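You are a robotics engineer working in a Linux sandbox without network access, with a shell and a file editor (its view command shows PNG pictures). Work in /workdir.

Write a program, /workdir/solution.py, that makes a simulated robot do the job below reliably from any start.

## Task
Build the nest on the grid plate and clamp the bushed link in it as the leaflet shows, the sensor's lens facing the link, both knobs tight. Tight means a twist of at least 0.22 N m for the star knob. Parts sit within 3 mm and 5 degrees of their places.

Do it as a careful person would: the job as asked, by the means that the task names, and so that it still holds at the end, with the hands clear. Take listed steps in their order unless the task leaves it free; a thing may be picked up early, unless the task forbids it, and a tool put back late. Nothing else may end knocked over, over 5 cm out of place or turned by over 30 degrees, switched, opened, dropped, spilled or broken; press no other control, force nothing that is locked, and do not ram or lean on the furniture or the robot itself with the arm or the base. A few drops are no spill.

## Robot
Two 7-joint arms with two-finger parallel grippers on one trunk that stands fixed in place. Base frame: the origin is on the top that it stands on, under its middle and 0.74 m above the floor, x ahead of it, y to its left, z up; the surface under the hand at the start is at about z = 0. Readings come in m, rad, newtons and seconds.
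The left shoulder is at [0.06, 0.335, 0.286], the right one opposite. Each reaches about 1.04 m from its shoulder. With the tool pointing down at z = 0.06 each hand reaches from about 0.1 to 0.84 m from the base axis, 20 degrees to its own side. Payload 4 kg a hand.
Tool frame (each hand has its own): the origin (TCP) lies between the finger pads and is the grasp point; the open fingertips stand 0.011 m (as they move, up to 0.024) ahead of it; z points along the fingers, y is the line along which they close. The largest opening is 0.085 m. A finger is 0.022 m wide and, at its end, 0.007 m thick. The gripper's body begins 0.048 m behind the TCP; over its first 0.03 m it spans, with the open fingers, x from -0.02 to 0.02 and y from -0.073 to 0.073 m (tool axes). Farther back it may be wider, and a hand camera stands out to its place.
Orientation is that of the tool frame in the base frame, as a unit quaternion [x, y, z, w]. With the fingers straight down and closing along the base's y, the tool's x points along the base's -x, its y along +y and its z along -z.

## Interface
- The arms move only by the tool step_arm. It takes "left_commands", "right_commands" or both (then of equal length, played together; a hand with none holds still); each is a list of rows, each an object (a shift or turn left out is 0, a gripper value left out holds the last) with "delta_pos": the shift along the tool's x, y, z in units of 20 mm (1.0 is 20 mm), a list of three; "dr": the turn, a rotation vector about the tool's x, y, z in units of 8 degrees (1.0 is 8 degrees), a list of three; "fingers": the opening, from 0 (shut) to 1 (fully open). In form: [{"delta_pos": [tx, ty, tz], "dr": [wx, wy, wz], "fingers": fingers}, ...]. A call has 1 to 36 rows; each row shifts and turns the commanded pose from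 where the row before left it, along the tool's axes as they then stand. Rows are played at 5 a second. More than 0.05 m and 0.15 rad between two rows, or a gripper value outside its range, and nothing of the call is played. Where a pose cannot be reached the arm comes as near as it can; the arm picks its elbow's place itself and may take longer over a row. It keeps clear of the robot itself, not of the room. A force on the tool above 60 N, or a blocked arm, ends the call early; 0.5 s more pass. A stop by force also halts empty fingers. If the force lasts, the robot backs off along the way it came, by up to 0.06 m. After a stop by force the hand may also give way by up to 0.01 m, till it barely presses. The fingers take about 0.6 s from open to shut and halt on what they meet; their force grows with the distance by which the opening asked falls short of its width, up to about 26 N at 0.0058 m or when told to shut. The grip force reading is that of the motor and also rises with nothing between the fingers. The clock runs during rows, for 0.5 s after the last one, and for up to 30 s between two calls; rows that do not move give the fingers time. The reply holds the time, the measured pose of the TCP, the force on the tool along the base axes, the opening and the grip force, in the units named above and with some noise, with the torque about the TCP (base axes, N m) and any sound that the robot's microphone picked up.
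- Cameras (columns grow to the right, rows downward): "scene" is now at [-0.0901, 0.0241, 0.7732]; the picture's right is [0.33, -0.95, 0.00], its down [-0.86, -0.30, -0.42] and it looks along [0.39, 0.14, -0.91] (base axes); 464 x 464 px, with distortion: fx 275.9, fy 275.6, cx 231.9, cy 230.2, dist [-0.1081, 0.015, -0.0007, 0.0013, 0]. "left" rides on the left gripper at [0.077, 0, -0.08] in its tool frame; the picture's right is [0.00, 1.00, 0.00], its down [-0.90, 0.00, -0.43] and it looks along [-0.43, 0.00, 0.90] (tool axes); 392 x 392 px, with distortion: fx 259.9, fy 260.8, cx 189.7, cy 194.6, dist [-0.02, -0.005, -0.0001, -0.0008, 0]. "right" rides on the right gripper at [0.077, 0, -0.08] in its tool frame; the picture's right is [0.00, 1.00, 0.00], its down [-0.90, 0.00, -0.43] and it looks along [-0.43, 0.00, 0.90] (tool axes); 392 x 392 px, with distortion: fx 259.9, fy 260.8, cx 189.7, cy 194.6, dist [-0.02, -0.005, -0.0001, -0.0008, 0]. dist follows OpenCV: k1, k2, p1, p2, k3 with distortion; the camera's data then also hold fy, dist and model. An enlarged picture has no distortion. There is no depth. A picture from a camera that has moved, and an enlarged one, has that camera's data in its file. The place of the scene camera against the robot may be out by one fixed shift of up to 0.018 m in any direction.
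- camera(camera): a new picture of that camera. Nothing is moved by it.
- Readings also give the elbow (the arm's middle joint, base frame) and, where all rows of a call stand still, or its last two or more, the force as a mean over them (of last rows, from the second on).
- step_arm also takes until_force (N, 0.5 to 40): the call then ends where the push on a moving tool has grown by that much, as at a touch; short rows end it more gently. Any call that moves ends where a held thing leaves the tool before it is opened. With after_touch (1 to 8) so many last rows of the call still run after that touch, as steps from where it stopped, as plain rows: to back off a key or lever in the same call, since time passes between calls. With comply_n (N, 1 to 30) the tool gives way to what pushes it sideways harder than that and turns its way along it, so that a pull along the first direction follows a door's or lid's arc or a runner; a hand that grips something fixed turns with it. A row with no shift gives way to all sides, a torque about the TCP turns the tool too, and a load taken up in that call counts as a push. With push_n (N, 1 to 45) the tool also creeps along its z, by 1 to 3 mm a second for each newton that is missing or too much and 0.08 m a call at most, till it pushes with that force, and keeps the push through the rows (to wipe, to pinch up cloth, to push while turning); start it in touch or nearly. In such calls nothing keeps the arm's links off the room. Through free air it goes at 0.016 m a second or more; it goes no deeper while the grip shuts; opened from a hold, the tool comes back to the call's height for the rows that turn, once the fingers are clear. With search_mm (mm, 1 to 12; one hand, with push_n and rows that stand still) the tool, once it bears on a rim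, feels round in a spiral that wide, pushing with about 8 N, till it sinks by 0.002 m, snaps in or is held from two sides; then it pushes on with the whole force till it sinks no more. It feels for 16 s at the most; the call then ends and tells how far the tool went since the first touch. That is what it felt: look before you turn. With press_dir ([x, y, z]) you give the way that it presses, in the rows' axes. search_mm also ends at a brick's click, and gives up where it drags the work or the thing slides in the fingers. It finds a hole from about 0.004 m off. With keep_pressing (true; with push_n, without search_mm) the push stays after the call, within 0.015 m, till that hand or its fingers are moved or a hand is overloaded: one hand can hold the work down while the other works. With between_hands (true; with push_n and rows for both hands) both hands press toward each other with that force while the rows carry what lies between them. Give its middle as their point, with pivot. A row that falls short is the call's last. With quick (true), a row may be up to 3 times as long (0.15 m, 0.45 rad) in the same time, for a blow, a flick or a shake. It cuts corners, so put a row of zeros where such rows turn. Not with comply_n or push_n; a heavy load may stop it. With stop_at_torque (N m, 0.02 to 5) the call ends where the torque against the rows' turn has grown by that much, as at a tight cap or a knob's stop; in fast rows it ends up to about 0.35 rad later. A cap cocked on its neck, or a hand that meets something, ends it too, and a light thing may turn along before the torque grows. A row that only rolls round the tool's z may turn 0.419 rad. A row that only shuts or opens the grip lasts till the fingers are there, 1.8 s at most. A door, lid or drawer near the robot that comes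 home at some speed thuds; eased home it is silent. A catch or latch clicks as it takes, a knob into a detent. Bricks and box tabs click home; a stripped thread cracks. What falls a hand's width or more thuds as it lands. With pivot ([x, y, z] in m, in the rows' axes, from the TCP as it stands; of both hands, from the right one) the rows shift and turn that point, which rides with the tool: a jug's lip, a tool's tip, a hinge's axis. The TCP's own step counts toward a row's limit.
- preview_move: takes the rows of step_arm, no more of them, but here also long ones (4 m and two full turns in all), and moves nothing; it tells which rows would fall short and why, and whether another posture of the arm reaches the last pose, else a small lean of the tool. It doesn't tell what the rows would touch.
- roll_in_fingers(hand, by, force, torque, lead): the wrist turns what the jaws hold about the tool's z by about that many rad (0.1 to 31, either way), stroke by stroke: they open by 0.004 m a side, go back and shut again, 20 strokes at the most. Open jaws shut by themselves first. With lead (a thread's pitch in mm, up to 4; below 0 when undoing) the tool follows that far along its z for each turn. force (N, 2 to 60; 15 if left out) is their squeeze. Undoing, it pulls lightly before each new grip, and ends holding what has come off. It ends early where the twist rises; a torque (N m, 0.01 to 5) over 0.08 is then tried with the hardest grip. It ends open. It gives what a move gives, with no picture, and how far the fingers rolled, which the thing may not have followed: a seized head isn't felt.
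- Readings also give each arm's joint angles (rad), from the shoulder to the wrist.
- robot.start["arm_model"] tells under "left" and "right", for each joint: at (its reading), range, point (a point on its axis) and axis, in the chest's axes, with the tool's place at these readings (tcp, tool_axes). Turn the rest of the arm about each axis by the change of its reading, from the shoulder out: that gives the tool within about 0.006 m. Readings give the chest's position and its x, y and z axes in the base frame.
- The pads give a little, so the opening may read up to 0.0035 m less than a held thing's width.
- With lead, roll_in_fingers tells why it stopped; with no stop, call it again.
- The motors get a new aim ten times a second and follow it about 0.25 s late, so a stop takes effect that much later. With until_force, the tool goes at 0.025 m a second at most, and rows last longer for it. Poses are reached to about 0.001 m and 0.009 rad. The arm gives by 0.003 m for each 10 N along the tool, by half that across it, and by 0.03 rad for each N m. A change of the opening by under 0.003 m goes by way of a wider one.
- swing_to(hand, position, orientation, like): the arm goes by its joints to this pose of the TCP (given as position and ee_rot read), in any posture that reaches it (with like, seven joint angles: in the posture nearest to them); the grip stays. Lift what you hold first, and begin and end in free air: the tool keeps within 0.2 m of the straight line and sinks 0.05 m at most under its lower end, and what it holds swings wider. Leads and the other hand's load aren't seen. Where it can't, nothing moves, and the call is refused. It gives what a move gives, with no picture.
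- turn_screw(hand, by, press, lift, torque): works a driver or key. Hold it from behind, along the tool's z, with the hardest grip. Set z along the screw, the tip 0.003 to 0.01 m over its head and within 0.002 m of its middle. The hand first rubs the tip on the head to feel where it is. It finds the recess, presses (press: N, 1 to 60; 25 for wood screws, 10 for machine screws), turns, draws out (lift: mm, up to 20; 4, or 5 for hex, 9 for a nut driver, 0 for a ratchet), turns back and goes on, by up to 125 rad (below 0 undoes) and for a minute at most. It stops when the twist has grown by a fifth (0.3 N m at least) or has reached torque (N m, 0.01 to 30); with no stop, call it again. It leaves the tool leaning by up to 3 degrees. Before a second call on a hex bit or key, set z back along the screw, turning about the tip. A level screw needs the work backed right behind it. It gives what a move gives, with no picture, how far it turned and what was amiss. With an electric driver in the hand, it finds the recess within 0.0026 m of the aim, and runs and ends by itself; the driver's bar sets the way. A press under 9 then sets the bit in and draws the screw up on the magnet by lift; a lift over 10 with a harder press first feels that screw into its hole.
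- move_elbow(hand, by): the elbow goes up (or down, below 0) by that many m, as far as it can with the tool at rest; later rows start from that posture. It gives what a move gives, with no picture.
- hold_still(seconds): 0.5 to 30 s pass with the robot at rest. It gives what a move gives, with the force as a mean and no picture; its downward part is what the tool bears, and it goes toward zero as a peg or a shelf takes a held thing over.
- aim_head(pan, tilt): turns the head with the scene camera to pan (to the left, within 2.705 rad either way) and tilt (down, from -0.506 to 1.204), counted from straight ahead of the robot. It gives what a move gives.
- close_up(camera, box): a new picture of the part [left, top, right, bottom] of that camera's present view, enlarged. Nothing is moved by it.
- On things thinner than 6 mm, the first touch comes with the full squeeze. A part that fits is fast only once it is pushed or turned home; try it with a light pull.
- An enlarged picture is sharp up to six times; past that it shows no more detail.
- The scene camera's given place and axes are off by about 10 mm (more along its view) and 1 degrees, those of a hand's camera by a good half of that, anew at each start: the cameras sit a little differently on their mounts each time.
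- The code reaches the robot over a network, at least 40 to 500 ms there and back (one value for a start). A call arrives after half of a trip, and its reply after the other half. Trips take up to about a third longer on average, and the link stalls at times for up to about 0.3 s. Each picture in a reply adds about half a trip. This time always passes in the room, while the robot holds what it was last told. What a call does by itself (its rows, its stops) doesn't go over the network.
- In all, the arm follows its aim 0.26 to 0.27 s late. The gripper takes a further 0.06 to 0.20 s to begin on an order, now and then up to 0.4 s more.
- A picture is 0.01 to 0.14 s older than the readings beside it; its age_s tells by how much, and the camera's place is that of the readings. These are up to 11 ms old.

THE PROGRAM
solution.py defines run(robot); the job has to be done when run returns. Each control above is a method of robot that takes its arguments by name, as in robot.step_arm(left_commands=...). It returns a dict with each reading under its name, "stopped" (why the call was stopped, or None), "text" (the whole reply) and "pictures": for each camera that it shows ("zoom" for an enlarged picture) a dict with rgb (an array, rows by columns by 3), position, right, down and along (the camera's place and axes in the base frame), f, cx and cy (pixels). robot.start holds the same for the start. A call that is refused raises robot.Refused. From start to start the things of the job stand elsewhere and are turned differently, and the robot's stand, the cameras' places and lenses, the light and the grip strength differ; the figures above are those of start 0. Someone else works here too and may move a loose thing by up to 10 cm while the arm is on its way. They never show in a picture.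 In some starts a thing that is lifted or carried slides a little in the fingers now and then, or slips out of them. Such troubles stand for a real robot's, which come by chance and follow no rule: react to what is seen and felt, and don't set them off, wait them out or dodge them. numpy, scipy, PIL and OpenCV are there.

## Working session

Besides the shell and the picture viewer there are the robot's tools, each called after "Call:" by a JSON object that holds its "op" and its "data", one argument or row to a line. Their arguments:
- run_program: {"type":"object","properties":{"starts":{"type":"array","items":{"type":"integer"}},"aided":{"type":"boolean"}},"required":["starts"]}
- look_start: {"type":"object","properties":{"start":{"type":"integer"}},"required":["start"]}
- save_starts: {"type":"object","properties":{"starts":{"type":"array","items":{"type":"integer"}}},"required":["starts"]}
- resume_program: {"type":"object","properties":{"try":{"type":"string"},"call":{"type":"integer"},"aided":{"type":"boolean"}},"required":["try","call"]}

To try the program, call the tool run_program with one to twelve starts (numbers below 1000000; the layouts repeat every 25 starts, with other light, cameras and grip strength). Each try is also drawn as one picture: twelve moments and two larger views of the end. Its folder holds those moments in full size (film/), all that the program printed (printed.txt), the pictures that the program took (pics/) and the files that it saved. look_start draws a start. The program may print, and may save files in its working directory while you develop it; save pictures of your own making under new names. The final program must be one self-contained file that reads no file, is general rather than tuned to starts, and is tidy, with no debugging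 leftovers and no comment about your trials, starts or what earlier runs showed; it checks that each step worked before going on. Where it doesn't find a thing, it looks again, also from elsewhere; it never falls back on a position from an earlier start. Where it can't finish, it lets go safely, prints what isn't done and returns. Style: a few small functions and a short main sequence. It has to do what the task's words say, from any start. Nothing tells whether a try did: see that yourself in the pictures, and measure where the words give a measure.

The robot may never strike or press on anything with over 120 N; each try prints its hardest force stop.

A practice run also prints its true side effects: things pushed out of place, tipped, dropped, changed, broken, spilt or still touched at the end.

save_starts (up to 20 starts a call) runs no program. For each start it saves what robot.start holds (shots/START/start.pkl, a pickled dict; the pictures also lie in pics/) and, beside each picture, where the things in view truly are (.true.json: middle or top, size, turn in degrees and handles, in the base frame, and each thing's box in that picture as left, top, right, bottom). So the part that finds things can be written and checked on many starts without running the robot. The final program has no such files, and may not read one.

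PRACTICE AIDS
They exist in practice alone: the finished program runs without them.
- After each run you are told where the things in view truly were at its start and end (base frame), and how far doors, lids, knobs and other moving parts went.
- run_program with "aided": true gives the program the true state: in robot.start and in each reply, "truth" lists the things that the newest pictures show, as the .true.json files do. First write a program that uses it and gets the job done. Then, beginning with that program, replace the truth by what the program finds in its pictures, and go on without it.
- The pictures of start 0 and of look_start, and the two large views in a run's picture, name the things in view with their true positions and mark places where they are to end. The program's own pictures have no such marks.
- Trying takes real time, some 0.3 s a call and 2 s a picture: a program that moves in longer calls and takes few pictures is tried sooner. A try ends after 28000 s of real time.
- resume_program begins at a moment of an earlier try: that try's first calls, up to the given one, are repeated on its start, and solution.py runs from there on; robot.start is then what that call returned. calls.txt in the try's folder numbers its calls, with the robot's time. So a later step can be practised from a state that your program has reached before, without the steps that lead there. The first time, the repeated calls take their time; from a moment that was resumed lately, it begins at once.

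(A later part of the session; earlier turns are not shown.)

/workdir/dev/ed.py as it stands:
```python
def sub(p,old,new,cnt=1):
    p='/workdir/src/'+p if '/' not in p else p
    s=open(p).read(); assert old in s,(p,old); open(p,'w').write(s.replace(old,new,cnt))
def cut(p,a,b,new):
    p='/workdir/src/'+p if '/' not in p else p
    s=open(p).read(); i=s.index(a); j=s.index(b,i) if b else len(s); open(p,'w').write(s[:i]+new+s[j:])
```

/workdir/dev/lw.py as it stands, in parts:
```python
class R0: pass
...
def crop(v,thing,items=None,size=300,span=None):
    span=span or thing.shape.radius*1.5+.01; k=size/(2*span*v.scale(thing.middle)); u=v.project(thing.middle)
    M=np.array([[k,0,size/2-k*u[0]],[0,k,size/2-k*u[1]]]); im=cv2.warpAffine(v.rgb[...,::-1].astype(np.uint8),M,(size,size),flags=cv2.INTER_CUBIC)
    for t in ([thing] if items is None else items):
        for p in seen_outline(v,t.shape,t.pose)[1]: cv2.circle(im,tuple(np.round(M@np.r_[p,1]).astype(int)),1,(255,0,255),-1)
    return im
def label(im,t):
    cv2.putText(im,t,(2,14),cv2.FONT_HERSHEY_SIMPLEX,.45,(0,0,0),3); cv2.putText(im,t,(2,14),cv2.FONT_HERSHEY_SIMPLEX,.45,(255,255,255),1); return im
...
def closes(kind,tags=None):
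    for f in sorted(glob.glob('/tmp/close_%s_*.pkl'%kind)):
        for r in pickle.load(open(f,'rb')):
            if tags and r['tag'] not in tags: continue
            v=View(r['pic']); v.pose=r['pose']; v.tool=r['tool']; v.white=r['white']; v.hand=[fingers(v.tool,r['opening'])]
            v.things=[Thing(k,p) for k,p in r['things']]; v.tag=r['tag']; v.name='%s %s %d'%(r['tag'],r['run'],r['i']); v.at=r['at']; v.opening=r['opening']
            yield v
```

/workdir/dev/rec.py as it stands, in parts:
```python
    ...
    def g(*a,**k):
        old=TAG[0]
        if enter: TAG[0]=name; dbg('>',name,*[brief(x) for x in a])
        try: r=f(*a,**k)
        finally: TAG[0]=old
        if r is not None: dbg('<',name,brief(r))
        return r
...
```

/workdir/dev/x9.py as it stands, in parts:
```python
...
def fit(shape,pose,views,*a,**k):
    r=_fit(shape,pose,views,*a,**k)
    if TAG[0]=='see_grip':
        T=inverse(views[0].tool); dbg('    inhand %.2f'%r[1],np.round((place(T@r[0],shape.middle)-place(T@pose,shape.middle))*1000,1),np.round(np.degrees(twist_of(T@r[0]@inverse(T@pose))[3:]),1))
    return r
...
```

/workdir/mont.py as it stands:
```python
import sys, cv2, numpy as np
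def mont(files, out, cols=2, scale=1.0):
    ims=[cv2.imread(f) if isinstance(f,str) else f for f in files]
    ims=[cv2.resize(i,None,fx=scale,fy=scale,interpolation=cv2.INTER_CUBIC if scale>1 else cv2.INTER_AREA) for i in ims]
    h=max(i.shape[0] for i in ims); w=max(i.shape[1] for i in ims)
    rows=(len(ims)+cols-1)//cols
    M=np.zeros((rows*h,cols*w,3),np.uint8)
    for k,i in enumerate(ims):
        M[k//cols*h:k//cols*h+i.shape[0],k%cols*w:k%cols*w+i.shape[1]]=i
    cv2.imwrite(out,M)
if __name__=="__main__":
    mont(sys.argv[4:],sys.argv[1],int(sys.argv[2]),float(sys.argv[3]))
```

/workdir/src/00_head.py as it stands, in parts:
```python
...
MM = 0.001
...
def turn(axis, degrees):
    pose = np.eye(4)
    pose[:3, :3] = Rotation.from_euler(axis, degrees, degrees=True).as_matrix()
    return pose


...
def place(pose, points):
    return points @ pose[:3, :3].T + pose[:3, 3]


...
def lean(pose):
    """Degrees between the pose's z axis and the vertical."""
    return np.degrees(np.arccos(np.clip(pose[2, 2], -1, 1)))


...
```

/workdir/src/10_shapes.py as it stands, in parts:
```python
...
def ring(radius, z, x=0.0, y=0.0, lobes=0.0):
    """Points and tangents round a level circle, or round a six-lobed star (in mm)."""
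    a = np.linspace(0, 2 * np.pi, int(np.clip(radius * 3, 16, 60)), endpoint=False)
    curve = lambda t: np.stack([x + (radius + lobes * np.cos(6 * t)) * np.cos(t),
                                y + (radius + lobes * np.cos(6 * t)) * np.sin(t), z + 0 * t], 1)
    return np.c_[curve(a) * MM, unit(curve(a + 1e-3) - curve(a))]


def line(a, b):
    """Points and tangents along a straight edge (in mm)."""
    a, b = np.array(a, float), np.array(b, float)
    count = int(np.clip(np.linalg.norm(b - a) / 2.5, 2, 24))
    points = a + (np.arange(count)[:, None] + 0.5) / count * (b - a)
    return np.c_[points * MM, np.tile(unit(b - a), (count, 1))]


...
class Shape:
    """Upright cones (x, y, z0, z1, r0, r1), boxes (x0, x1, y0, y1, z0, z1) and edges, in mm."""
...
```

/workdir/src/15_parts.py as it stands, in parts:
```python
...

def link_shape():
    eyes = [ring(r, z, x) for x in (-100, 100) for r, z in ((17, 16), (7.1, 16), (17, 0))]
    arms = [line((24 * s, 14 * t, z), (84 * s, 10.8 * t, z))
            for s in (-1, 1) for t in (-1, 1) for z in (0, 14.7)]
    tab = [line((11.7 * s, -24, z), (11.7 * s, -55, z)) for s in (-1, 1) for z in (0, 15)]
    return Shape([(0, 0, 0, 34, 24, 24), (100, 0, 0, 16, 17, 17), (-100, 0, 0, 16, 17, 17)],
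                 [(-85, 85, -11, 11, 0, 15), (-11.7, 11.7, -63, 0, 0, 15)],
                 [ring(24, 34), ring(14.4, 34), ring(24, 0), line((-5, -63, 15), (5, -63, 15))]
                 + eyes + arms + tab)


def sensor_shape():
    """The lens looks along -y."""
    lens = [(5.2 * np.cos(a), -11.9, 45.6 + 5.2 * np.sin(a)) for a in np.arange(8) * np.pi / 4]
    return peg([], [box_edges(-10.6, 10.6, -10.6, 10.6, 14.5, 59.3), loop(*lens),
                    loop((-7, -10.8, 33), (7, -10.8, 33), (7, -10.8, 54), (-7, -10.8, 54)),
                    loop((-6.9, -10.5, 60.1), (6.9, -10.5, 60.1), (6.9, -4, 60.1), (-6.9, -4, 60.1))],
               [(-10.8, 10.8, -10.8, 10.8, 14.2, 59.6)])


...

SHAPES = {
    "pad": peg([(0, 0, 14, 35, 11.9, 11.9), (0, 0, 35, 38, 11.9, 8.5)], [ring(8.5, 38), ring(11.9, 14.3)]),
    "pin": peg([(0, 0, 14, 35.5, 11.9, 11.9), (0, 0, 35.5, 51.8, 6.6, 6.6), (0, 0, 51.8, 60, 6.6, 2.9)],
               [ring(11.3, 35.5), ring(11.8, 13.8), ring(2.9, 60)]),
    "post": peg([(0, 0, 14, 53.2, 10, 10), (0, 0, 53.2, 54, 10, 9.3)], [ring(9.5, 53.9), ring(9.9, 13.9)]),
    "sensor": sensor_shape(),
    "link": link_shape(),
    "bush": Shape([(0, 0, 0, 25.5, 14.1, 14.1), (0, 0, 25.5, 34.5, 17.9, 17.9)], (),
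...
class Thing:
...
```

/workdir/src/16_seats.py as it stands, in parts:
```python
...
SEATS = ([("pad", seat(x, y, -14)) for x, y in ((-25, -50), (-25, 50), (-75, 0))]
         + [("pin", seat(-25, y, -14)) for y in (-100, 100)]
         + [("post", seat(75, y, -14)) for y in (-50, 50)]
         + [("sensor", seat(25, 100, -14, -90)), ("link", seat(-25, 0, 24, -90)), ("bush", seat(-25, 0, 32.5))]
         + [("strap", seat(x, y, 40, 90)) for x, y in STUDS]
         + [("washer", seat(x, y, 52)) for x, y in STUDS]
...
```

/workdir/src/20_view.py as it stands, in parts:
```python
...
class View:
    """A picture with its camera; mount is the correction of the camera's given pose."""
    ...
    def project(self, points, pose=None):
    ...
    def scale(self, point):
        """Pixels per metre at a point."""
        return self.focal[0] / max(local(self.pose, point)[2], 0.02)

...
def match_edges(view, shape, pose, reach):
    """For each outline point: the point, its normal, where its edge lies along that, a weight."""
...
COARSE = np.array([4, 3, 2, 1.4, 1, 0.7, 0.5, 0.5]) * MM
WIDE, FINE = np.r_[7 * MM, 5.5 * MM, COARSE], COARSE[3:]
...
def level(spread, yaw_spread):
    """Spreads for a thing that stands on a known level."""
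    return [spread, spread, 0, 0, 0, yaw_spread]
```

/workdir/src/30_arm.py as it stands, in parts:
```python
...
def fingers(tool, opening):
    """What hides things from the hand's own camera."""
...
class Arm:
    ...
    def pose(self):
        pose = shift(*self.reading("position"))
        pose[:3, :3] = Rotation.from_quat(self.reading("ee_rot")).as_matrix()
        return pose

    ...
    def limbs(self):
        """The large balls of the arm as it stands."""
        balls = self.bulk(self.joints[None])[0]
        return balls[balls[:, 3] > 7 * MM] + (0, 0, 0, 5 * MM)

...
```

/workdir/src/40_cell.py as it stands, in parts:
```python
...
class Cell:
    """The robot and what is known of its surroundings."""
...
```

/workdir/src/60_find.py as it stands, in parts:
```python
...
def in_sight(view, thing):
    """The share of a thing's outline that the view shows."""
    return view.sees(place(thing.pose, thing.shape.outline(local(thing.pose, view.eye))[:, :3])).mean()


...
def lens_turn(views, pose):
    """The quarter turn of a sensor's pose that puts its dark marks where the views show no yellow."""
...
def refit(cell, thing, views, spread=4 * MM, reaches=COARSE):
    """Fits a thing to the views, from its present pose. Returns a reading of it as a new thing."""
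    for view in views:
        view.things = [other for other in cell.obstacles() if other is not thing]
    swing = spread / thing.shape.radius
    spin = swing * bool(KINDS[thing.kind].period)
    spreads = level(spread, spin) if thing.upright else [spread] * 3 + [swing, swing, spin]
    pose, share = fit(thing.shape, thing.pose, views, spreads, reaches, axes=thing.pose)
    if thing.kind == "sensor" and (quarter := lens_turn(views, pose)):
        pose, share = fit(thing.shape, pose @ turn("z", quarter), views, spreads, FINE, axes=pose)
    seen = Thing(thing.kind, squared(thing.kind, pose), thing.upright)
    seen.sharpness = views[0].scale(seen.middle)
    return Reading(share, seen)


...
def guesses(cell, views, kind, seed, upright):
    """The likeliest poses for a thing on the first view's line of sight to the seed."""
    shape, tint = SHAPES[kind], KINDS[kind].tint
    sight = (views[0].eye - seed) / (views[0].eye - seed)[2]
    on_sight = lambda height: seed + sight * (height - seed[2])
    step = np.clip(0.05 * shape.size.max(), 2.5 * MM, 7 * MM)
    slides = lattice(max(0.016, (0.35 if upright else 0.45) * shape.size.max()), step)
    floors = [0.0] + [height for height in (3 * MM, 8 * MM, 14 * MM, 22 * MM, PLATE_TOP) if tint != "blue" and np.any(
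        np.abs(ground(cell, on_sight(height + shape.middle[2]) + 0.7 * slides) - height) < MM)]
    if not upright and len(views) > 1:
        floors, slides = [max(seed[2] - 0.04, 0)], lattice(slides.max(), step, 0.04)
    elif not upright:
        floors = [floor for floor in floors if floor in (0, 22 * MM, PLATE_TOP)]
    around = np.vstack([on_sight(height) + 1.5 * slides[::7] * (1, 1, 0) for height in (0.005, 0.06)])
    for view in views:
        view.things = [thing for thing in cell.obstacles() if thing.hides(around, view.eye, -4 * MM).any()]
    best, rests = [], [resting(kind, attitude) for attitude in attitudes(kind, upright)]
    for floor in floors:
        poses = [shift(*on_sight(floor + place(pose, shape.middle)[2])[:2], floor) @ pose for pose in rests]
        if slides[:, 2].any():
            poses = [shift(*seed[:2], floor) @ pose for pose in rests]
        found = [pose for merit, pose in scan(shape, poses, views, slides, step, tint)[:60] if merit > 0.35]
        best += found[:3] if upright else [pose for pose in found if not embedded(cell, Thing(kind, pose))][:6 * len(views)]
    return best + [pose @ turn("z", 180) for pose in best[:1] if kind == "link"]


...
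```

```bash
cd /workdir; ls; ls runs | tail -30; cat dev/lw.py; cat dev/x6.py dev/rec.py dev/res.py; ls /tmp/close_* 2>/dev/null | head -20
```

```text
__pycache__
cal0.py
dev
lay.py
mk.sh
mont.py
pics
runs
shots
showlog.py
solution.py
src
start0
v
009_start7
009_start8
010_start0
010_start1
010_start13
010_start2
010_start3
010_start6
010_start7
010_start8
011_start0
012_start10
012_start11
012_start12
012_start13
012_start14
012_start15
012_start16
012_start17
012_start4
012_start5
012_start6
012_start9
013_start0
013_start10
013_start13
013_start16
013_start4
013_start9
014_start10
class R0: pass
def load_run(run):
    d=pickle.load(open(f'/workdir/runs/{run}/log.pkl','rb')); out=[]
    r=R0(); r.start=d['start']; cell=Cell(r); cell.plate=Thing('plate',d['plate']); d['cell']=cell
    cell.room=[cell.plate if k=='plate' else Thing(k,p) for k,p,*_ in d['final'][5:] if k not in KINDS]
    cell.mount=d['scene']
    for a in cell.arms: a.mount=d['mounts'][a.side]
    d['T']=[Thing(k,p,u) for k,p,pl,u in d['final'] if k in KINDS]
    for i,e in enumerate(d['log']):
        v=View(e['pic']); v.e=e; v.i=i; v.tag=e['tag']; v.cam=e['cam']; v.zoom=not np.any(v.dist); cell.readings.update(e['rd'])
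        v.given=e['given']; v.pose=e['pose']; v.white=e['white']
        if e['cam']=='scene': v.limbs=np.vstack([a.limbs() for a in cell.arms])
        else:
            a=cell.arms[e['cam']=='right']; v.tool=e['tool']
            v.hand=[fingers(v.tool,a.opening)]; v.limbs=np.vstack([a.linkage.limb_balls(a.joints[None])[0,:12],a.other.limbs()])
        out.append(v)
    return d,out
def wide(V): return [v for v in V if v.tag in('search','vantage') and (not v.zoom or v.cam=='scene' and v.focal[0]<1300)]
def crop(v,thing,items=None,size=300,span=None):
    span=span or thing.shape.radius*1.5+.01; k=size/(2*span*v.scale(thing.middle)); u=v.project(thing.middle)
    M=np.array([[k,0,size/2-k*u[0]],[0,k,size/2-k*u[1]]]); im=cv2.warpAffine(v.rgb[...,::-1].astype(np.uint8),M,(size,size),flags=cv2.INTER_CUBIC)
    for t in ([thing] if items is None else items):
        for p in seen_outline(v,t.shape,t.pose)[1]: cv2.circle(im,tuple(np.round(M@np.r_[p,1]).astype(int)),1,(255,0,255),-1)
    return im
def label(im,t):
    cv2.putText(im,t,(2,14),cv2.FONT_HERSHEY_SIMPLEX,.45,(0,0,0),3); cv2.putText(im,t,(2,14),cv2.FONT_HERSHEY_SIMPLEX,.45,(255,255,255),1); return im
def state(run,i=None,t=None):
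    d=pickle.load(open(f'/workdir/runs/{run}/log.pkl','rb'))
    r=R0(); r.start=d['start']; cell=Cell(r)
    if i is None: i=max(k for k,e in enumerate(d['log']) if e['t']<=t)
    e=d['log'][i]; cell.readings.update(e['rd']); th=[]
    for k,p,pl,u in e['things'][5:]:
        x=Thing(k,p,u); x.placed=pl; th.append(x)
    cell.room=[x for x in th if x.kind not in KINDS]; cell.plate=cell.room[0]; cell.parts=[x for x in th if x.kind in KINDS]
    cell.mount=d['scene']
    for a in cell.arms:
        a.mount=d['mounts'][a.side]; a.rest=a.joints; a.aim=a.pose
        if a.side in e['grips']:
            k,a.grip=e['grips'][a.side]; a.load=min(cell.of_kind(k),key=lambda p:(p.placed,apart(p.pose,a.pose)))
    return cell,d,i
def closes(kind,tags=None):
    for f in sorted(glob.glob('/tmp/close_%s_*.pkl'%kind)):
        for r in pickle.load(open(f,'rb')):
            if tags and r['tag'] not in tags: continue
            v=View(r['pic']); v.pose=r['pose']; v.tool=r['tool']; v.white=r['white']; v.hand=[fingers(v.tool,r['opening'])]
            v.things=[Thing(k,p) for k,p in r['things']]; v.tag=r['tag']; v.name='%s %s %d'%(r['tag'],r['run'],r['i']); v.at=r['at']; v.opening=r['opening']
            yield v
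for n in ('seat_part','calibrate','calibrate_scene','inspect','suspects','search','next_plan','take','see_grip','bring','set_down','press_home','tighten','misfit','unload','sight'): traced(n)
_st=study
def study(cell,camera,view):
    old=list(cell.parts); _st(cell,camera,view); dbg('study',view.cam,brief([p for p in cell.parts if p not in old]),cell.missing())
_in=inspect
def inspect(cell,g):
    old=list(cell.parts); _in(cell,g); dbg('  inspected',brief([p for p in cell.parts if p not in old]))
_rf=refit
def refit(cell,thing,views,*a,**k):
    r=_rf(cell,thing,views,*a,**k)
    if TAG[0] in('misfit','sight') and views[0].scale(thing.middle)>2500: dbg('    refit',brief(r),'d',np.round((r.thing.middle-thing.middle)*1000,1),'dh %.1f'%(heading(r.thing.pose)-heading(thing.pose)))
    return r
_fit=fit
def fit(shape,pose,views,*a,**k):
    r=_fit(shape,pose,views,*a,**k)
    if TAG[0]=='see_grip':
        T=inverse(views[0].tool); dbg('    inhand %.2f'%r[1],np.round((place(T@r[0],shape.middle)-place(T@pose,shape.middle))*1000,1),np.round(np.degrees(twist_of(T@r[0]@inverse(T@pose))[3:]),1))
    return r
_call=Cell.call; NC=[0]
def call(self,name,**a):
    NC[0]+=1
    r=_call(self,name,**a)
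    if name not in('camera','close_up') and (TAG[0] in('take','set_down','press_home','tighten') or r['stopped']):
        s='left' if 'left_commands' in a else a.get('hand','right')
        dbg('      #%d'%NC[0],name,{k:v for k,v in a.items() if 'commands' not in k and k not in('hand','press_dir')},np.round(np.array(r[s+'_position'])*1000,1),'F',r[s+'_force'],'open %.1f'%(r[s+'_opening']*1000),str(r['stopped'])[:170])
    return r
Cell.call=call
_run=run
def run(robot):
    try: _run(robot)
    finally:
        save(CELL[0]); print('t',CELL[0].readings['t'],'real %.0f'%(_tm.time()-T0),'calls',NC[0])

# ---- dev only
import pickle as _pk, time as _tm
np.set_printoptions(suppress=True,linewidth=200,precision=3)
LOG=[]; TRUTH={}
def _keep(cam,v,cell):
    v.cam=cam
    LOG.append(dict(cam=cam,tag=TAG[0],pic=LASTPIC[0],given=v.given.copy(),pose=v.pose.copy(),tool=getattr(v,'tool',None),t=cell.readings['t'],
        rd={k:x for k,x in cell.readings.items() if k not in('pictures','arm_model','text')},
        things=[(t.kind,t.pose.copy(),t.placed,t.upright) for t in cell.obstacles()],white=v.white,
        grips={a.side:(a.load.kind,a.grip.copy()) for a in cell.arms if a.load is not None}))
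    return v
TAG=['']; LASTPIC=[None]
_pic=Cell.picture
def _p(self,*a,**k):
    LASTPIC[0]=_pic(self,*a,**k); return LASTPIC[0]
Cell.picture=_p
_al=Arm.look
Arm.look=lambda self,*a,**k:_keep(self.side,_al(self,*a,**k),self.cell)
_cl=Cell.look
Cell.look=lambda self,*a,**k:_keep('scene',_cl(self,*a,**k),self)
_tr=Arm.travel
def _travel(self,goal,joints=None,*a,**k):
    t=self.cell.readings['t']; _tr(self,goal,joints,*a,**k)
    dbg('  travel',self.side,goal[:3,3],'off %.1f'%(self.off(goal)*1000),'dt %.1f'%(self.cell.readings['t']-t),'' if joints is None else 'dq %.2f'%np.abs(joints-self.reading('joint angles')).max())
Arm.travel=_travel
DBG=open('debug.txt','w'); T0=_tm.time(); CELL=[None]
def dbg(*a): print('%5.0f %5.0f %3d'%(_tm.time()-T0,CELL[0].readings['t'] if CELL[0] else 0,len(LOG)),*a,file=DBG,flush=True)
_ci=Cell.__init__
def _init(self,robot): _ci(self,robot); CELL[0]=self
Cell.__init__=_init
def note(text):
    dbg('NOTE',text)
    if 'in its place.' not in text: print('%.0f'%CELL[0].readings['t'],text[:150])
def brief(x):
    if isinstance(x,Plan): return 'plan %s %s cost %.1f hold %.1f slant %.0f w%.0f open %.0f'%(brief(x.part),x.arm.side,x.cost,x.hold.cost,180-lean(x.part.pose@x.hold.pose),x.hold.width*1000,x.hold.opening*1000)
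    if isinstance(x,Thing): return '%s%s l%.0f h%.0f'%(x.kind,np.round(x.middle*1000,1),lean(x.pose),heading(x.pose))
    if isinstance(x,Reading): return '%.2f %s'%(x.share,brief(x.thing))
    if type(x).__name__=='Goals': return ''
    if isinstance(x,(list,tuple)) and type(x).__name__!='Plan': return '['+', '.join(map(brief,x))+']'
    if isinstance(x,Arm): return x.side
    if isinstance(x,(str,bool,np.bool_,int,type(None))): return str(x)
    if isinstance(x,float): return '%.4g'%x
    if type(x).__name__=='Plan': return 'plan %s %s cost %.1f hold %.1f slant %.0f w%.0f open %.0f'%(brief(x.part),x.arm.side,x.cost,x.hold.cost,180-lean(x.part.pose@x.hold.pose),x.hold.width*1000,x.hold.opening*1000)
    return ''
def traced(name,enter=True):
    f=globals()[name]
    def g(*a,**k):
        old=TAG[0]
        if enter: TAG[0]=name; dbg('>',name,*[brief(x) for x in a])
        try: r=f(*a,**k)
        finally: TAG[0]=old
        if r is not None: dbg('<',name,brief(r))
        return r
    globals()[name]=g
def save(cell,**k):
    _pk.dump(dict(log=LOG,mounts={a.side:a.mount for a in cell.arms},scene=cell.mount,plate=cell.plate.pose,start=cell.robot.start,final=[(t.kind,t.pose,t.placed,t.upright) for t in cell.obstacles()],**k),open('log.pkl','wb'))

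class Proxy:
    def __init__(s,robot,start): s._r=robot; s.start=start
    def __getattr__(s,n): return getattr(s._r,n)
def resumed(robot,run,i=None,t=None,fresh=False):
    d=_pk.load(open(f'/workdir/runs/{run}/log.pkl','rb'))
    cell=Cell(Proxy(robot,d['start']))
    if i is None: i=max(k for k,e in enumerate(d['log']) if e['t']<=t)
    e=d['log'][i]; cell.readings.update({k:v for k,v in robot.start.items() if k!='arm_model'}); th=[]
    for k,p,pl,u in e['things'][5:]:
        x=Thing(k,p,u); x.placed=pl; th.append(x)
    cell.room=[x for x in th if x.kind not in KINDS]; cell.plate=cell.room[0]; cell.parts=[x for x in th if x.kind in KINDS]
    cell.mount=d['scene']; white={e['cam']:e['white'] for e in d['log']}; cell.white=white['scene']
    for a in cell.arms:
        a.mount=d['mounts'][a.side]; a.white=white[a.side]; a.rest=a.joints; a.aim=a.pose
        if a.side in e['grips'] and not fresh:
            k,a.grip=e['grips'][a.side]; a.load=min(cell.of_kind(k),key=lambda p:(p.placed,apart(p.pose,a.pose)))
            a.hold=Hold(0,inverse(a.grip),a.opening,a.opening+.01)
    return cell
/tmp/close_bush_010.pkl
/tmp/close_knob_010.pkl
/tmp/close_link_010.pkl
/tmp/close_pad_010.pkl
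/tmp/close_pin_010.pkl
/tmp/close_post_010.pkl
/tmp/close_sensor_010.pkl
/tmp/close_strap_010.pkl
/tmp/close_washer_010.pkl
```

```bash
cd /workdir; cat dev/load.py dev/t17.py; cat dev/ed.py; grep -n link runs/012_start5/debug.txt | head -40; ls -la runs/012_start5 runs/012_start11; df -h /tmp /workdir | cat
```

```text
import glob,pickle,sys,json,time
sys.path.insert(0,'/workdir')
from mont import mont
for f in sorted(glob.glob('/workdir/src/[0-8]*.py')): exec(compile(open(f).read(),f,'exec'))
np.set_printoptions(suppress=True,linewidth=170,precision=3)
class Fake:
    def __init__(s,n): s.start=pickle.load(open(f'/workdir/shots/{n}/start.pkl','rb'))
def draw(v,items,k=2,im=None):
    if im is None: im=cv2.resize(v.rgb[...,::-1].astype(np.uint8),None,fx=k,fy=k,interpolation=cv2.INTER_CUBIC)
    for shape,pose in items:
        _,px,_=seen_outline(v,shape,pose)
        for u in px: cv2.circle(im,tuple(np.round((u+.5)*k-.5).astype(int)),1 if k>1.5 else 0,(255,0,255),-1)
    return im
exec(open('/workdir/dev/load.py').read()); exec(open('/workdir/dev/lw.py').read())
# collect close pictures with a good prior pose
S={}
for run in sorted(glob.glob('/workdir/runs/%s_start*'%sys.argv[1])):
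    d=pickle.load(open(run+'/log.pkl','rb')); last=-9
    for i,e in enumerate(d['log']):
        if e['cam']=='scene' or e['tag'] not in('see_grip','sight','misfit') or np.any(e['pic'].get('dist',0)): continue
        v=View(e['pic']); v.pose=e['pose']
        th=[Thing(k,p,u) for k,p,pl,u in e['things']]
        rec=dict(run=run.split('/')[-1],i=i,pic=e['pic'],pose=e['pose'],tool=e['tool'],white=e['white'],opening=e['rd'][e['cam']+'_opening'],things=[])
        if e['tag']=='see_grip' and e['cam'] in e['grips']:
            first=i-last>1; last=i; k,g=e['grips'][e['cam']]
            S.setdefault(k,[]).append(dict(rec,tag='hand' if first else 'hand2',at=e['tool']@g))
        elif e['tag']!='see_grip':
            c=[t for t in th if t.kind in GRIPS]
            if e['tag']=='misfit': c=[Thing(k,d['plate']@p) for k,p in SEATS]
            t=min(c,key=lambda t:np.linalg.norm(v.project(t.middle)-len(v.rgb)/2))
            rec['things']=[(x.kind,x.pose) for x in th if np.linalg.norm(x.middle-t.middle)>.006]
            S.setdefault(t.kind,[]).append(dict(rec,tag=e['tag'],at=t.pose))
    del d
for k in S: pickle.dump(S[k],open('/tmp/close_%s_%s.pkl'%(k,sys.argv[1]),'wb'))
print({k:len(v) for k,v in S.items()})

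def sub(p,old,new,cnt=1):
    p='/workdir/src/'+p if '/' not in p else p
    s=open(p).read(); assert old in s,(p,old); open(p,'w').write(s.replace(old,new,cnt))
def cut(p,a,b,new):
    p='/workdir/src/'+p if '/' not in p else p
    s=open(p).read(); i=s.index(a); j=s.index(b,i) if b else len(s); open(p,'w').write(s[:i]+new+s[j:])
17:  216   108  31 study scene [board[274.7 444.9  11. ] l0 h90, stand[375.4 393.8   5.2] l0 h98, washer[371.4 424.3  11. ] l0 h0, washer[380.5 365.   11. ] l0 h0, pin[296.8 579.3  30. ] l0 h0, pad[504.1 446.4  19. ] l0 h0, pad[418.4 577.   19. ] l0 h0, post[369.8 611.9  27. ] l0 h0, post[436.1 413.3  27. ] l0 h0] ['link', 'strap', 'bush', 'knob', 'sensor', 'pin', 'pad']
18:  226   108  32 study scene [sensor[190.5 347.   29.8] l0 h-80] ['link', 'strap', 'bush', 'knob', 'pin', 'pad']
19:  244   108  33 study scene [strap[416.3 257.    6. ] l0 h179] ['link', 'strap', 'bush', 'knob', 'pin', 'pad']
20:  280   108  34 study scene [bush[111.2 199.2  17.2] l0 h0] ['link', 'strap', 'knob', 'pin', 'pad']
21:  293   108  36 study scene [strap[ 310.6 -137.9    6. ] l0 h-178, knob[ 483.3 -161.4   11. ] l0 h33] ['link', 'knob', 'pin', 'pad']
22:  327   108  36 study scene [] ['link', 'knob', 'pin', 'pad']
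23:  358   108  37 study scene [link[ 193.3 -261.    17. ] l0 h-91, knob[ 358.2 -295.4   11. ] l0 h22] ['pin', 'pad']
293: 2753   602  81 > next_plan  link  0
294: 2754   602  81 < next_plan plan link[ 193.3 -261.    17. ] l0 h-91 left cost 0.7 hold 0.0 slant 0 w48 open 58
295: 2754   602  81 > take  plan link[ 193.3 -261.    17. ] l0 h-91 left cost 0.7 hold 0.0 slant 0 w48 open 58
302: 2769   617  81 > sight  left link[ 193.3 -261.    17. ] l0 h-91
323: 2838   658  86 > misfit  link[235.8 149.8  73.2] l0 h-90  []
324: 2839   658  86 NOTE A link is in its place.
runs/012_start11:
total 69384
drwxr-xr-x  4 agent agent     4096 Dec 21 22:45 .
drwxr-xr-x 47 agent agent     4096 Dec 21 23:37 ..
-rw-r--r--  1 agent agent     8915 Jan  1  1970 calls.txt
-rw-r--r--  1 agent agent    62983 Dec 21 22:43 debug.txt
drwxr-xr-x  2 agent agent     4096 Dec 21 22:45 film
-rw-r--r--  1 agent agent   952896 Jan  1  1970 film.png
-rw-r--r--  1 agent agent 69873787 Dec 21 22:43 log.pkl
drwxr-xr-x  2 agent agent    12288 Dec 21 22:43 pics
-rw-r--r--  1 agent agent      347 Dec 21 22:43 printed.txt
-rw-r--r--  1 agent agent   104141 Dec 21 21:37 solution.py

runs/012_start5:
total 69640
drwxr-xr-x  4 agent agent     4096 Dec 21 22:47 .
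drwxr-xr-x 47 agent agent     4096 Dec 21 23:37 ..
-rw-r--r--  1 agent agent     9094 Jan  1  1970 calls.txt
-rw-r--r--  1 agent agent    65250 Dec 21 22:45 debug.txt
drwxr-xr-x  2 agent agent     4096 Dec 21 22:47 film
-rw-r--r--  1 agent agent   959268 Jan  1  1970 film.png
-rw-r--r--  1 agent agent 70130930 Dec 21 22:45 log.pkl
drwxr-xr-x  2 agent agent    12288 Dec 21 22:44 pics
-rw-r--r--  1 agent agent      413 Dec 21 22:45 printed.txt
-rw-r--r--  1 agent agent   104141 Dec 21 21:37 solution.py
Filesystem      Size  Used Avail Use% Mounted on
/dev/vda        252G  5.2G   76G   7% /
/dev/vda        252G  5.2G   76G   7% /
```

```bash
cd /workdir; export OMP_NUM_THREADS=1; python3 dev/t17.py 012 2>&1 | tail -3; cat > dev/t21.py <<'E'
exec(open('/workdir/dev/load.py').read()); exec(open('/workdir/dev/lw.py').read())
ims=[]
for v in closes('link',('sight','misfit')):
    t=Thing('link',v.at,v.tag=='sight' and lean(v.at)<3)
    out=[]
    for q in (0,180):
        p,s=fit(t.shape,t.pose@turn('z',q),[v],level(.003,.03),COARSE)
        tab=Shape((),SHAPES['link'].boxes/MM,[line((11.7 * s_, -27, z), (11.7 * s_, -55, z)) for s_ in (-1, 1) for z in (0, 15)]+[line((-5, -63, 15), (5, -63, 15))])
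        m=match_edges(v,tab,p,1*MM)
        pts,n,goal,w=m
        miss=np.sum(v.project(place(p,pts))*n,1)-goal
        out.append((s,len(w),np.mean(w*np.exp(-(miss/max(1*MM*v.scale(t.middle),1))**2)) if len(w) else 0))
    print(v.name,' | '.join('%.2f %d %.2f'%o for o in out))
    ims.append(label(crop(v,t,span=.12),v.name))
mont(ims[:20],'/workdir/v/a.png',5)
E
python3 dev/t21.py
```

```text
    d=pickle.load(open(run+'/log.pkl','rb')); last=-9
                  ~~~~^^^^^^^^^^^^^^^^^^^^^
FileNotFoundError: [Errno 2] No such file or directory: '/workdir/runs/012_start14/log.pkl'
sight 010_start0 86 0.79 26 0.77 | 0.74 26 0.03
sight 010_start1 104 0.71 37 0.67 | 0.65 37 0.09
sight 010_start13 97 0.70 37 0.48 | 0.64 37 0.04
sight 010_start13 100 0.69 26 0.44 | 0.66 26 0.03
sight 010_start13 103 0.72 37 0.54 | 0.66 37 0.06
sight 010_start13 106 0.71 26 0.46 | 0.69 26 0.10
sight 010_start13 109 0.70 37 0.56 | 0.65 37 0.07
sight 010_start13 112 0.64 37 0.43 | 0.60 37 0.04
sight 010_start13 115 0.68 26 0.33 | 0.67 26 0.10
sight 010_start13 118 0.63 26 0.88 | 0.59 26 0.03
sight 010_start13 121 0.68 26 0.29 | 0.65 26 0.08
sight 010_start13 124 0.65 37 0.86 | 0.59 33 0.11
sight 010_start2 103 0.63 26 0.60 | 0.59 26 0.03
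sight 010_start3 107 0.76 26 0.68 | 0.71 26 0.02
sight 010_start7 118 0.70 26 0.61 | 0.66 26 0.02
sight 010_start8 107 0.73 26 0.68 | 0.69 26 0.03
```

View /workdir/v/a.png

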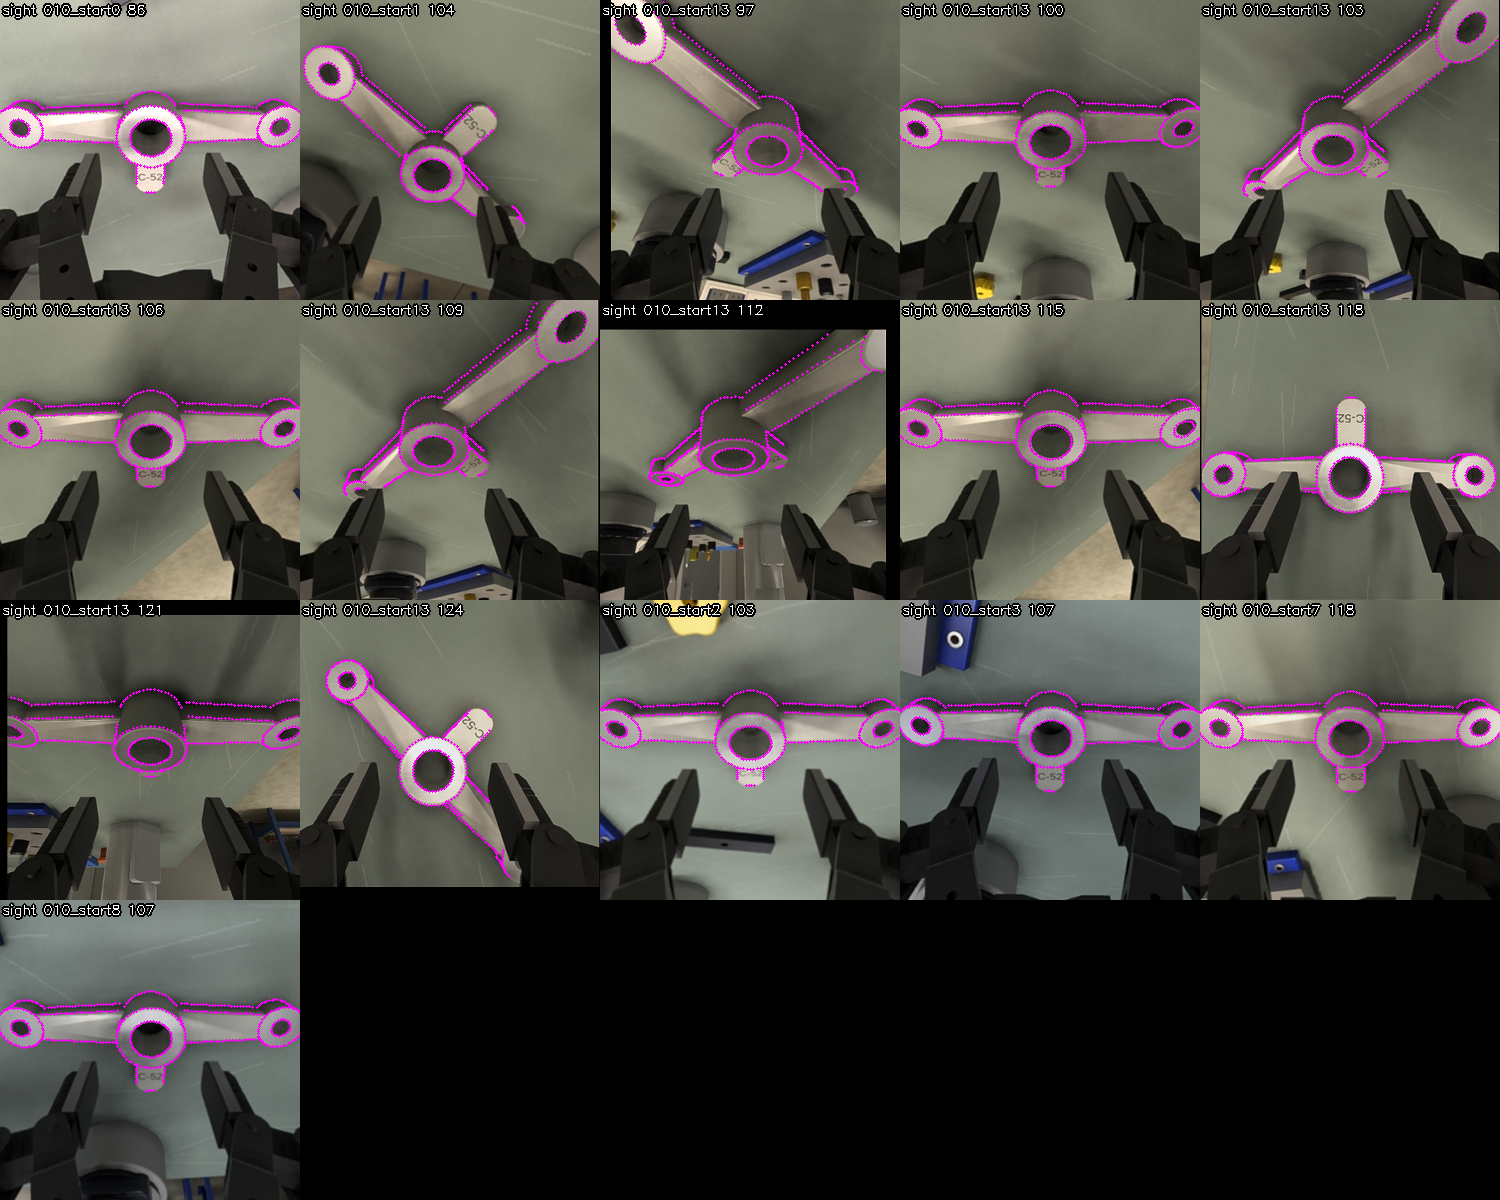

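```bash
cd /workdir; export OMP_NUM_THREADS=1; cat > /tmp/e.py <<'E'
exec(open('/workdir/dev/ed.py').read())
sub('15_parts.py','''def link_shape():
''','''def link_shapes():
    """The whole link, and the same with only the edges of its tab."""
''')
cut('15_parts.py','''    tab = [line((11.7''','''def sensor_shape''','''    tab = [line((11.7 * s, -24, z), (11.7 * s, -55, z)) for s in (-1, 1) for z in (0, 15)]
    tab.append(line((-5, -63, 15), (5, -63, 15)))
    cones = [(0, 0, 0, 34, 24, 24), (100, 0, 0, 16, 17, 17), (-100, 0, 0, 16, 17, 17)]
    boxes = [(-85, 85, -11, 11, 0, 15), (-11.7, 11.7, -63, 0, 0, 15)]
    hub = [ring(24, 34), ring(14.4, 34), ring(24, 0)]
    return Shape(cones, boxes, hub + eyes + arms + tab), Shape((), boxes + [(-20, 20, -20, 20, 0, 34)], tab)


''')
sub('15_parts.py','''SHAPES = {
''','''LINK, LINK_TAB = link_shapes()
SHAPES = {
''')
sub('15_parts.py','"link": link_shape(),','"link": LINK,')
sub('60_find.py','''def refit(''','''def tab_turn(views, pose):
    """The half turn of a link's pose that puts its tab where the views show a tab's edges."""
    def evidence(half):
        share = fit(LINK_TAB, pose @ turn("z", half), views, level(0.3 * MM, 0), [MM])[1]
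        return (share - 0.2 if share else 0) + 0.05 * (half == 0)

    return max((0, 180), key=evidence)


def refit(''')
sub('60_find.py','''    if thing.kind == "sensor" and (quarter := lens_turn(views, pose)):
        pose, share = fit(thing.shape, pose @ turn("z", quarter), views, spreads, FINE, axes=pose)
''','''    true_turn = {"sensor": lens_turn, "link": tab_turn}.get(thing.kind)
    if true_turn and (degrees := true_turn(views, pose)):
        pose, share = fit(thing.shape, pose @ turn("z", degrees), views, spreads, FINE, axes=pose)
''')
sub('60_find.py','''    return best + [pose @ turn("z", 180) for pose in best[:1] if kind == "link"]
''','''    return best
''')
E
python3 /tmp/e.py; cat > dev/t22.py <<'E'
exec(open('/workdir/dev/load.py').read()); exec(open('/workdir/dev/lw.py').read())
run=sys.argv[1]
d=pickle.load(open(f'/workdir/runs/{run}/log.pkl','rb')); r=R0(); r.start=d['start']; cell=Cell(r)
L=d['log']; ims=[]
first=next((p for e in L for k,p,*_ in e['things'] if k=='link'),None)
res=[]
for i,e in enumerate(L):
    ls=[p for k,p,*_ in e['things'] if k=='link'] or [first]
    if e['tag'] in('calibrate','see_grip','') : continue
    if any(g[0]=='link' for g in e['grips'].values()): continue
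    p=ls[0]
    if e['tag']=='misfit' and sum(pl for k,_,pl,u in e['things'])>=8: p=d['plate']@SEATS[8][1]
    if sum(pl for k,_,pl,u in e['things'])>=10: continue
    v=View(e['pic']); v.pose=e['pose']; v.white=e['white']; cell.readings.update(e['rd'])
    if e['cam']=='scene': v.limbs=np.vstack([a.limbs() for a in cell.arms])
    else:
        a=cell.arms[e['cam']=='right']; v.hand=[fingers(e['tool'],a.opening)]
    v.things=[Thing(k,q) for k,q,*_ in e['things'] if k!='link']
    t=Thing('link',p)
    if in_sight(v,t)<.5: continue
    p,s=fit(t.shape,p,[v],level(.003,.03),COARSE)
    if s<.4: continue
    ev=[fit(LINK_TAB,p@turn('z',h),[v],level(.3*MM,0),[MM])[1] for h in (0,180)]
    res.append('%s%s:%d s%.2f %.2f/%.2f%s'%(e['tag'][:4],e['cam'][0],v.scale(t.middle),s,*ev,' FLIP' if tab_turn([v],p) else ''))
print(run,' | '.join(res))
E
for r in 012_start5 012_start11 012_start12 012_start13 010_start0 010_start1 010_start2 010_start3 010_start7 010_start8; do python3 dev/t22.py $r; done
```

```text
012_start5 sears:1089 s0.79 0.00/0.77 FLIP | sears:921 s0.75 0.03/0.79 FLIP | sighl:1407 s0.73 0.05/0.75 FLIP | sighl:1375 s0.76 0.03/0.79 FLIP | seatl:1377 s0.74 0.12/0.77 FLIP
012_start11 sears:1050 s0.75 0.80/0.05 | sears:949 s0.79 0.84/0.04 | sears:1985 s0.69 0.00/0.04 | sighl:1409 s0.61 0.72/0.04 | sighl:1375 s0.63 0.71/0.03 | seatl:1378 s0.65 0.80/0.12
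012_start12 sears:1031 s0.79 0.81/0.02 | sears:1101 s0.79 0.84/0.02 | sears:876 s0.82 0.83/0.03 | susps:2079 s0.70 0.72/0.00 | sighl:1564 s0.78 0.88/0.04 | sighl:1511 s0.81 0.84/0.08 | seatl:1502 s0.74 0.91/0.12
012_start13 sears:1089 s0.82 0.85/0.07 | sears:890 s0.83 0.90/0.08 | sighl:1552 s0.60 0.42/0.04 | sighl:1502 s0.64 0.47/0.04 | seatl:1494 s0.73 0.68/0.12
010_start0 sears:957 s0.83 0.71/0.09 | sighl:1358 s0.78 0.83/0.05 | sighl:1377 s0.79 0.87/0.06
010_start1 sears:1053 s0.76 0.88/0.04 | sears:934 s0.79 0.90/0.06 | sighl:1507 s0.70 0.63/0.04 | sighl:1458 s0.71 0.62/0.05
010_start2 sears:1133 s0.85 0.68/0.15 | sears:944 s0.85 0.70/0.15 | sears:1056 s0.85 0.68/0.13 | sears:860 s0.86 0.72/0.15 | sears:1800 s0.79 0.64/0.13 | sears:1133 s0.84 0.67/0.14 | sears:944 s0.86 0.70/0.15 | sears:1056 s0.85 0.68/0.13 | sears:860 s0.86 0.73/0.15 | sighr:1496 s0.61 0.80/0.04 | sighr:1450 s0.63 0.81/0.03
010_start3 sears:1034 s0.78 0.80/0.04 | sears:876 s0.82 0.82/0.07 | susps:2103 s0.72 0.00/0.03 | susps:2095 s0.72 0.69/0.05 | sighl:1415 s0.74 0.72/0.03 | sighl:1375 s0.76 0.77/0.02
010_start7 sears:1061 s0.78 0.67/0.03 | sears:930 s0.80 0.73/0.04 | sighl:1396 s0.68 0.54/0.02 | sighl:1375 s0.70 0.63/0.02
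010_start8 sears:1066 s0.78 0.83/0.09 | sears:940 s0.81 0.87/0.12 | sears:1721 s0.68 0.66/0.08 | sighl:1377 s0.74 0.78/0.02 | sighl:1963 s0.73 0.75/0.04 | sighl:1376 s0.73 0.77/0.05
```

```bash
cd /workdir; export OMP_NUM_THREADS=1; grep -v "^ *[0-9]* *[0-9]* *[0-9]* *#\|inhand\|refit" runs/012_start13/debug.txt | sed -n '/washer is in its place/,$p' | cut -c1-220 | sed -n '18,110p'
```

```text
 3341  1003 114 NOTE A washer is in its place.
 3341  1003 114 > next_plan  knob  0
 3352  1003 114 < next_plan plan knob[ -20.5 -107.9   11. ] l0 h42 left cost 2.2 hold 0.0 slant 0 w35 open 45
 3352  1003 114 > take  plan knob[ -20.5 -107.9   11. ] l0 h42 left cost 2.2 hold 0.0 slant 0 w35 open 45
 3385  1037 114   travel left [-0.021 -0.108  0.082] off 0.6 dt 19.9 
 3385  1037 114 > sight  left knob[ -20.5 -107.9   11. ] l0 h42
 3387  1037 115 study left [] []
 3405  1050 116 > see_grip left
 3408  1050 117 < see_grip False
 3408  1050 117 > bring left 
 3434  1065 117   travel left [0.287 0.208 0.158] off 0.4 dt 14.9 
 3434  1065 117 > see_grip left
 3437  1065 118 < see_grip False
 3437  1065 118 < bring [, True]
 3437  1065 118 > seat_part  left 
 3437  1065 118 > press_home left 
 3445  1071 118 > tighten left 
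 3685  1260 118 < tighten True
 3688  1260 119 > misfit  knob[286.5 208.5 104. ] l0 h45  []
 3688  1260 119 NOTE A knob is in its place.
 3688  1260 119 > next_plan  knob  0
 3698  1260 119 < next_plan plan knob[ 251.5 -196.9   11. ] l0 h-5 right cost 14.6 hold 0.2 slant 20 w35 open 45
 3698  1260 119 > take  plan knob[ 251.5 -196.9   11. ] l0 h-5 right cost 14.6 hold 0.2 slant 20 w35 open 45
 3724  1288 119   travel right [ 0.252 -0.191  0.081] off 0.4 dt 5.8 
 3724  1288 119 > sight  right knob[ 251.5 -196.9   11. ] l0 h-5
 3726  1288 120 study right [] []
 3741  1300 121 > see_grip right
 3743  1300 122 < see_grip False
 3743  1300 122 > bring right 
 3756  1309 122   travel right [ 0.15  -0.094  0.056] off 0.8 dt 8.4 
 3756  1309 122 < bring [, False]
 3756  1309 122 > set_down  right 
 3767  1317 122 > next_plan  knob  1
 3778  1317 122 < next_plan plan knob[148.7 -99.1  11. ] l0 h-15 right cost 17.1 hold 0.1 slant 10 w35 open 45
 3778  1317 122 > take  plan knob[148.7 -99.1  11. ] l0 h-15 right cost 17.1 hold 0.1 slant 10 w35 open 45
 3788  1330 122   travel right [ 0.149 -0.096  0.082] off 0.5 dt 12.7 
 3788  1330 122 > sight  right knob[148.7 -99.1  11. ] l0 h-15
 3791  1330 123 study right [] []
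 3807  1343 124 > see_grip right
 3809  1343 125 < see_grip False
 3809  1343 125 > bring right 
 3813  1346 125   travel right [ 0.149 -0.096  0.058] off 0.5 dt 3.1 
 3813  1346 125 < bring [, False]
 3813  1346 125 > set_down  right 
 3825  1354 125 > next_plan  knob  2
 3837  1354 125 < next_plan plan knob[149.8 -98.8  11. ] l0 h-15 right cost 21.1 hold 0.1 slant 10 w35 open 45
 3837  1354 125 > take  plan knob[149.8 -98.8  11. ] l0 h-15 right cost 21.1 hold 0.1 slant 10 w35 open 45
 3847  1368 125   travel right [ 0.151 -0.096  0.082] off 0.7 dt 13.4 
 3847  1368 125 > sight  right knob[149.8 -98.8  11. ] l0 h-15
 3850  1368 126 study right [] []
 3867  1380 127 > see_grip right
 3869  1380 128 < see_grip False
 3869  1380 128 > bring right 
 3873  1384 128   travel right [ 0.149 -0.096  0.057] off 0.3 dt 3.1 
 3873  1384 128 < bring [, False]
 3873  1384 128 > set_down  right 
 3885  1392 128 > next_plan  knob  3
 3897  1392 128 < next_plan plan knob[147.2 -99.3  11. ] l0 h-15 right cost 25.1 hold 0.1 slant 10 w35 open 45
 3897  1392 128 > take  plan knob[147.2 -99.3  11. ] l0 h-15 right cost 25.1 hold 0.1 slant 10 w35 open 45
 3908  1405 128   travel right [ 0.148 -0.096  0.082] off 0.5 dt 13.7 
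 3908  1405 128 > sight  right knob[147.2 -99.3  11. ] l0 h-15
 3911  1405 129 study right [] []
 3928  1418 130 > see_grip right
 3931  1418 131 < see_grip False
 3931  1418 131 > bring right 
 3935  1422 131   travel right [ 0.149 -0.096  0.058] off 0.7 dt 3.1 
 3935  1422 131 < bring [, False]
 3935  1422 131 > set_down  right 
 3946  1429 131 > next_plan  knob  4
 3956  1429 131 < next_plan plan knob[147.5 -98.8  11. ] l0 h-15 right cost 29.1 hold 0.1 slant 10 w35 open 45
 3956  1429 131 > take  plan knob[147.5 -98.8  11. ] l0 h-15 right cost 29.1 hold 0.1 slant 10 w35 open 45
 3967  1441 131   travel right [ 0.148 -0.096  0.082] off 0.5 dt 12.1 
 3967  1441 131 > sight  right knob[147.5 -98.8  11. ] l0 h-15
 3969  1441 132 study right [] []
 3990  1456 133 > see_grip right
 3993  1456 134 < see_grip False
 3993  1456 134 > bring right 
 3997  1458 134   travel right [ 0.149 -0.095  0.057] off 0.7 dt 3.0 
 3997  1458 134 < bring [, False]
 3997  1458 134 > set_down  right 
 4009  1466 134 > next_plan  knob  5
 4019  1466 134 < next_plan plan knob[148.7 -99.   11. ] l0 h-15 right cost 33.1 hold 0.1 slant 10 w35 open 45
 4019  1466 134 > take  plan knob[148.7 -99.   11. ] l0 h-15 right cost 33.1 hold 0.1 slant 10 w35 open 45
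 4029  1478 134   travel right [ 0.15  -0.096  0.082] off 0.4 dt 11.7 
 4029  1478 134 > sight  right knob[148.7 -99.   11. ] l0 h-15
 4031  1478 135 study right [] []
 4050  1491 136 > see_grip right
 4053  1491 137 < see_grip False
 4053  1491 137 > bring right 
 4057  1494 137   travel right [ 0.149 -0.096  0.058] off 0.6 dt 3.1 
 4057  1494 137 < bring [, False]
 4057  1494 137 > set_down  right 
 4069  1502 137 > next_plan  knob  6
```

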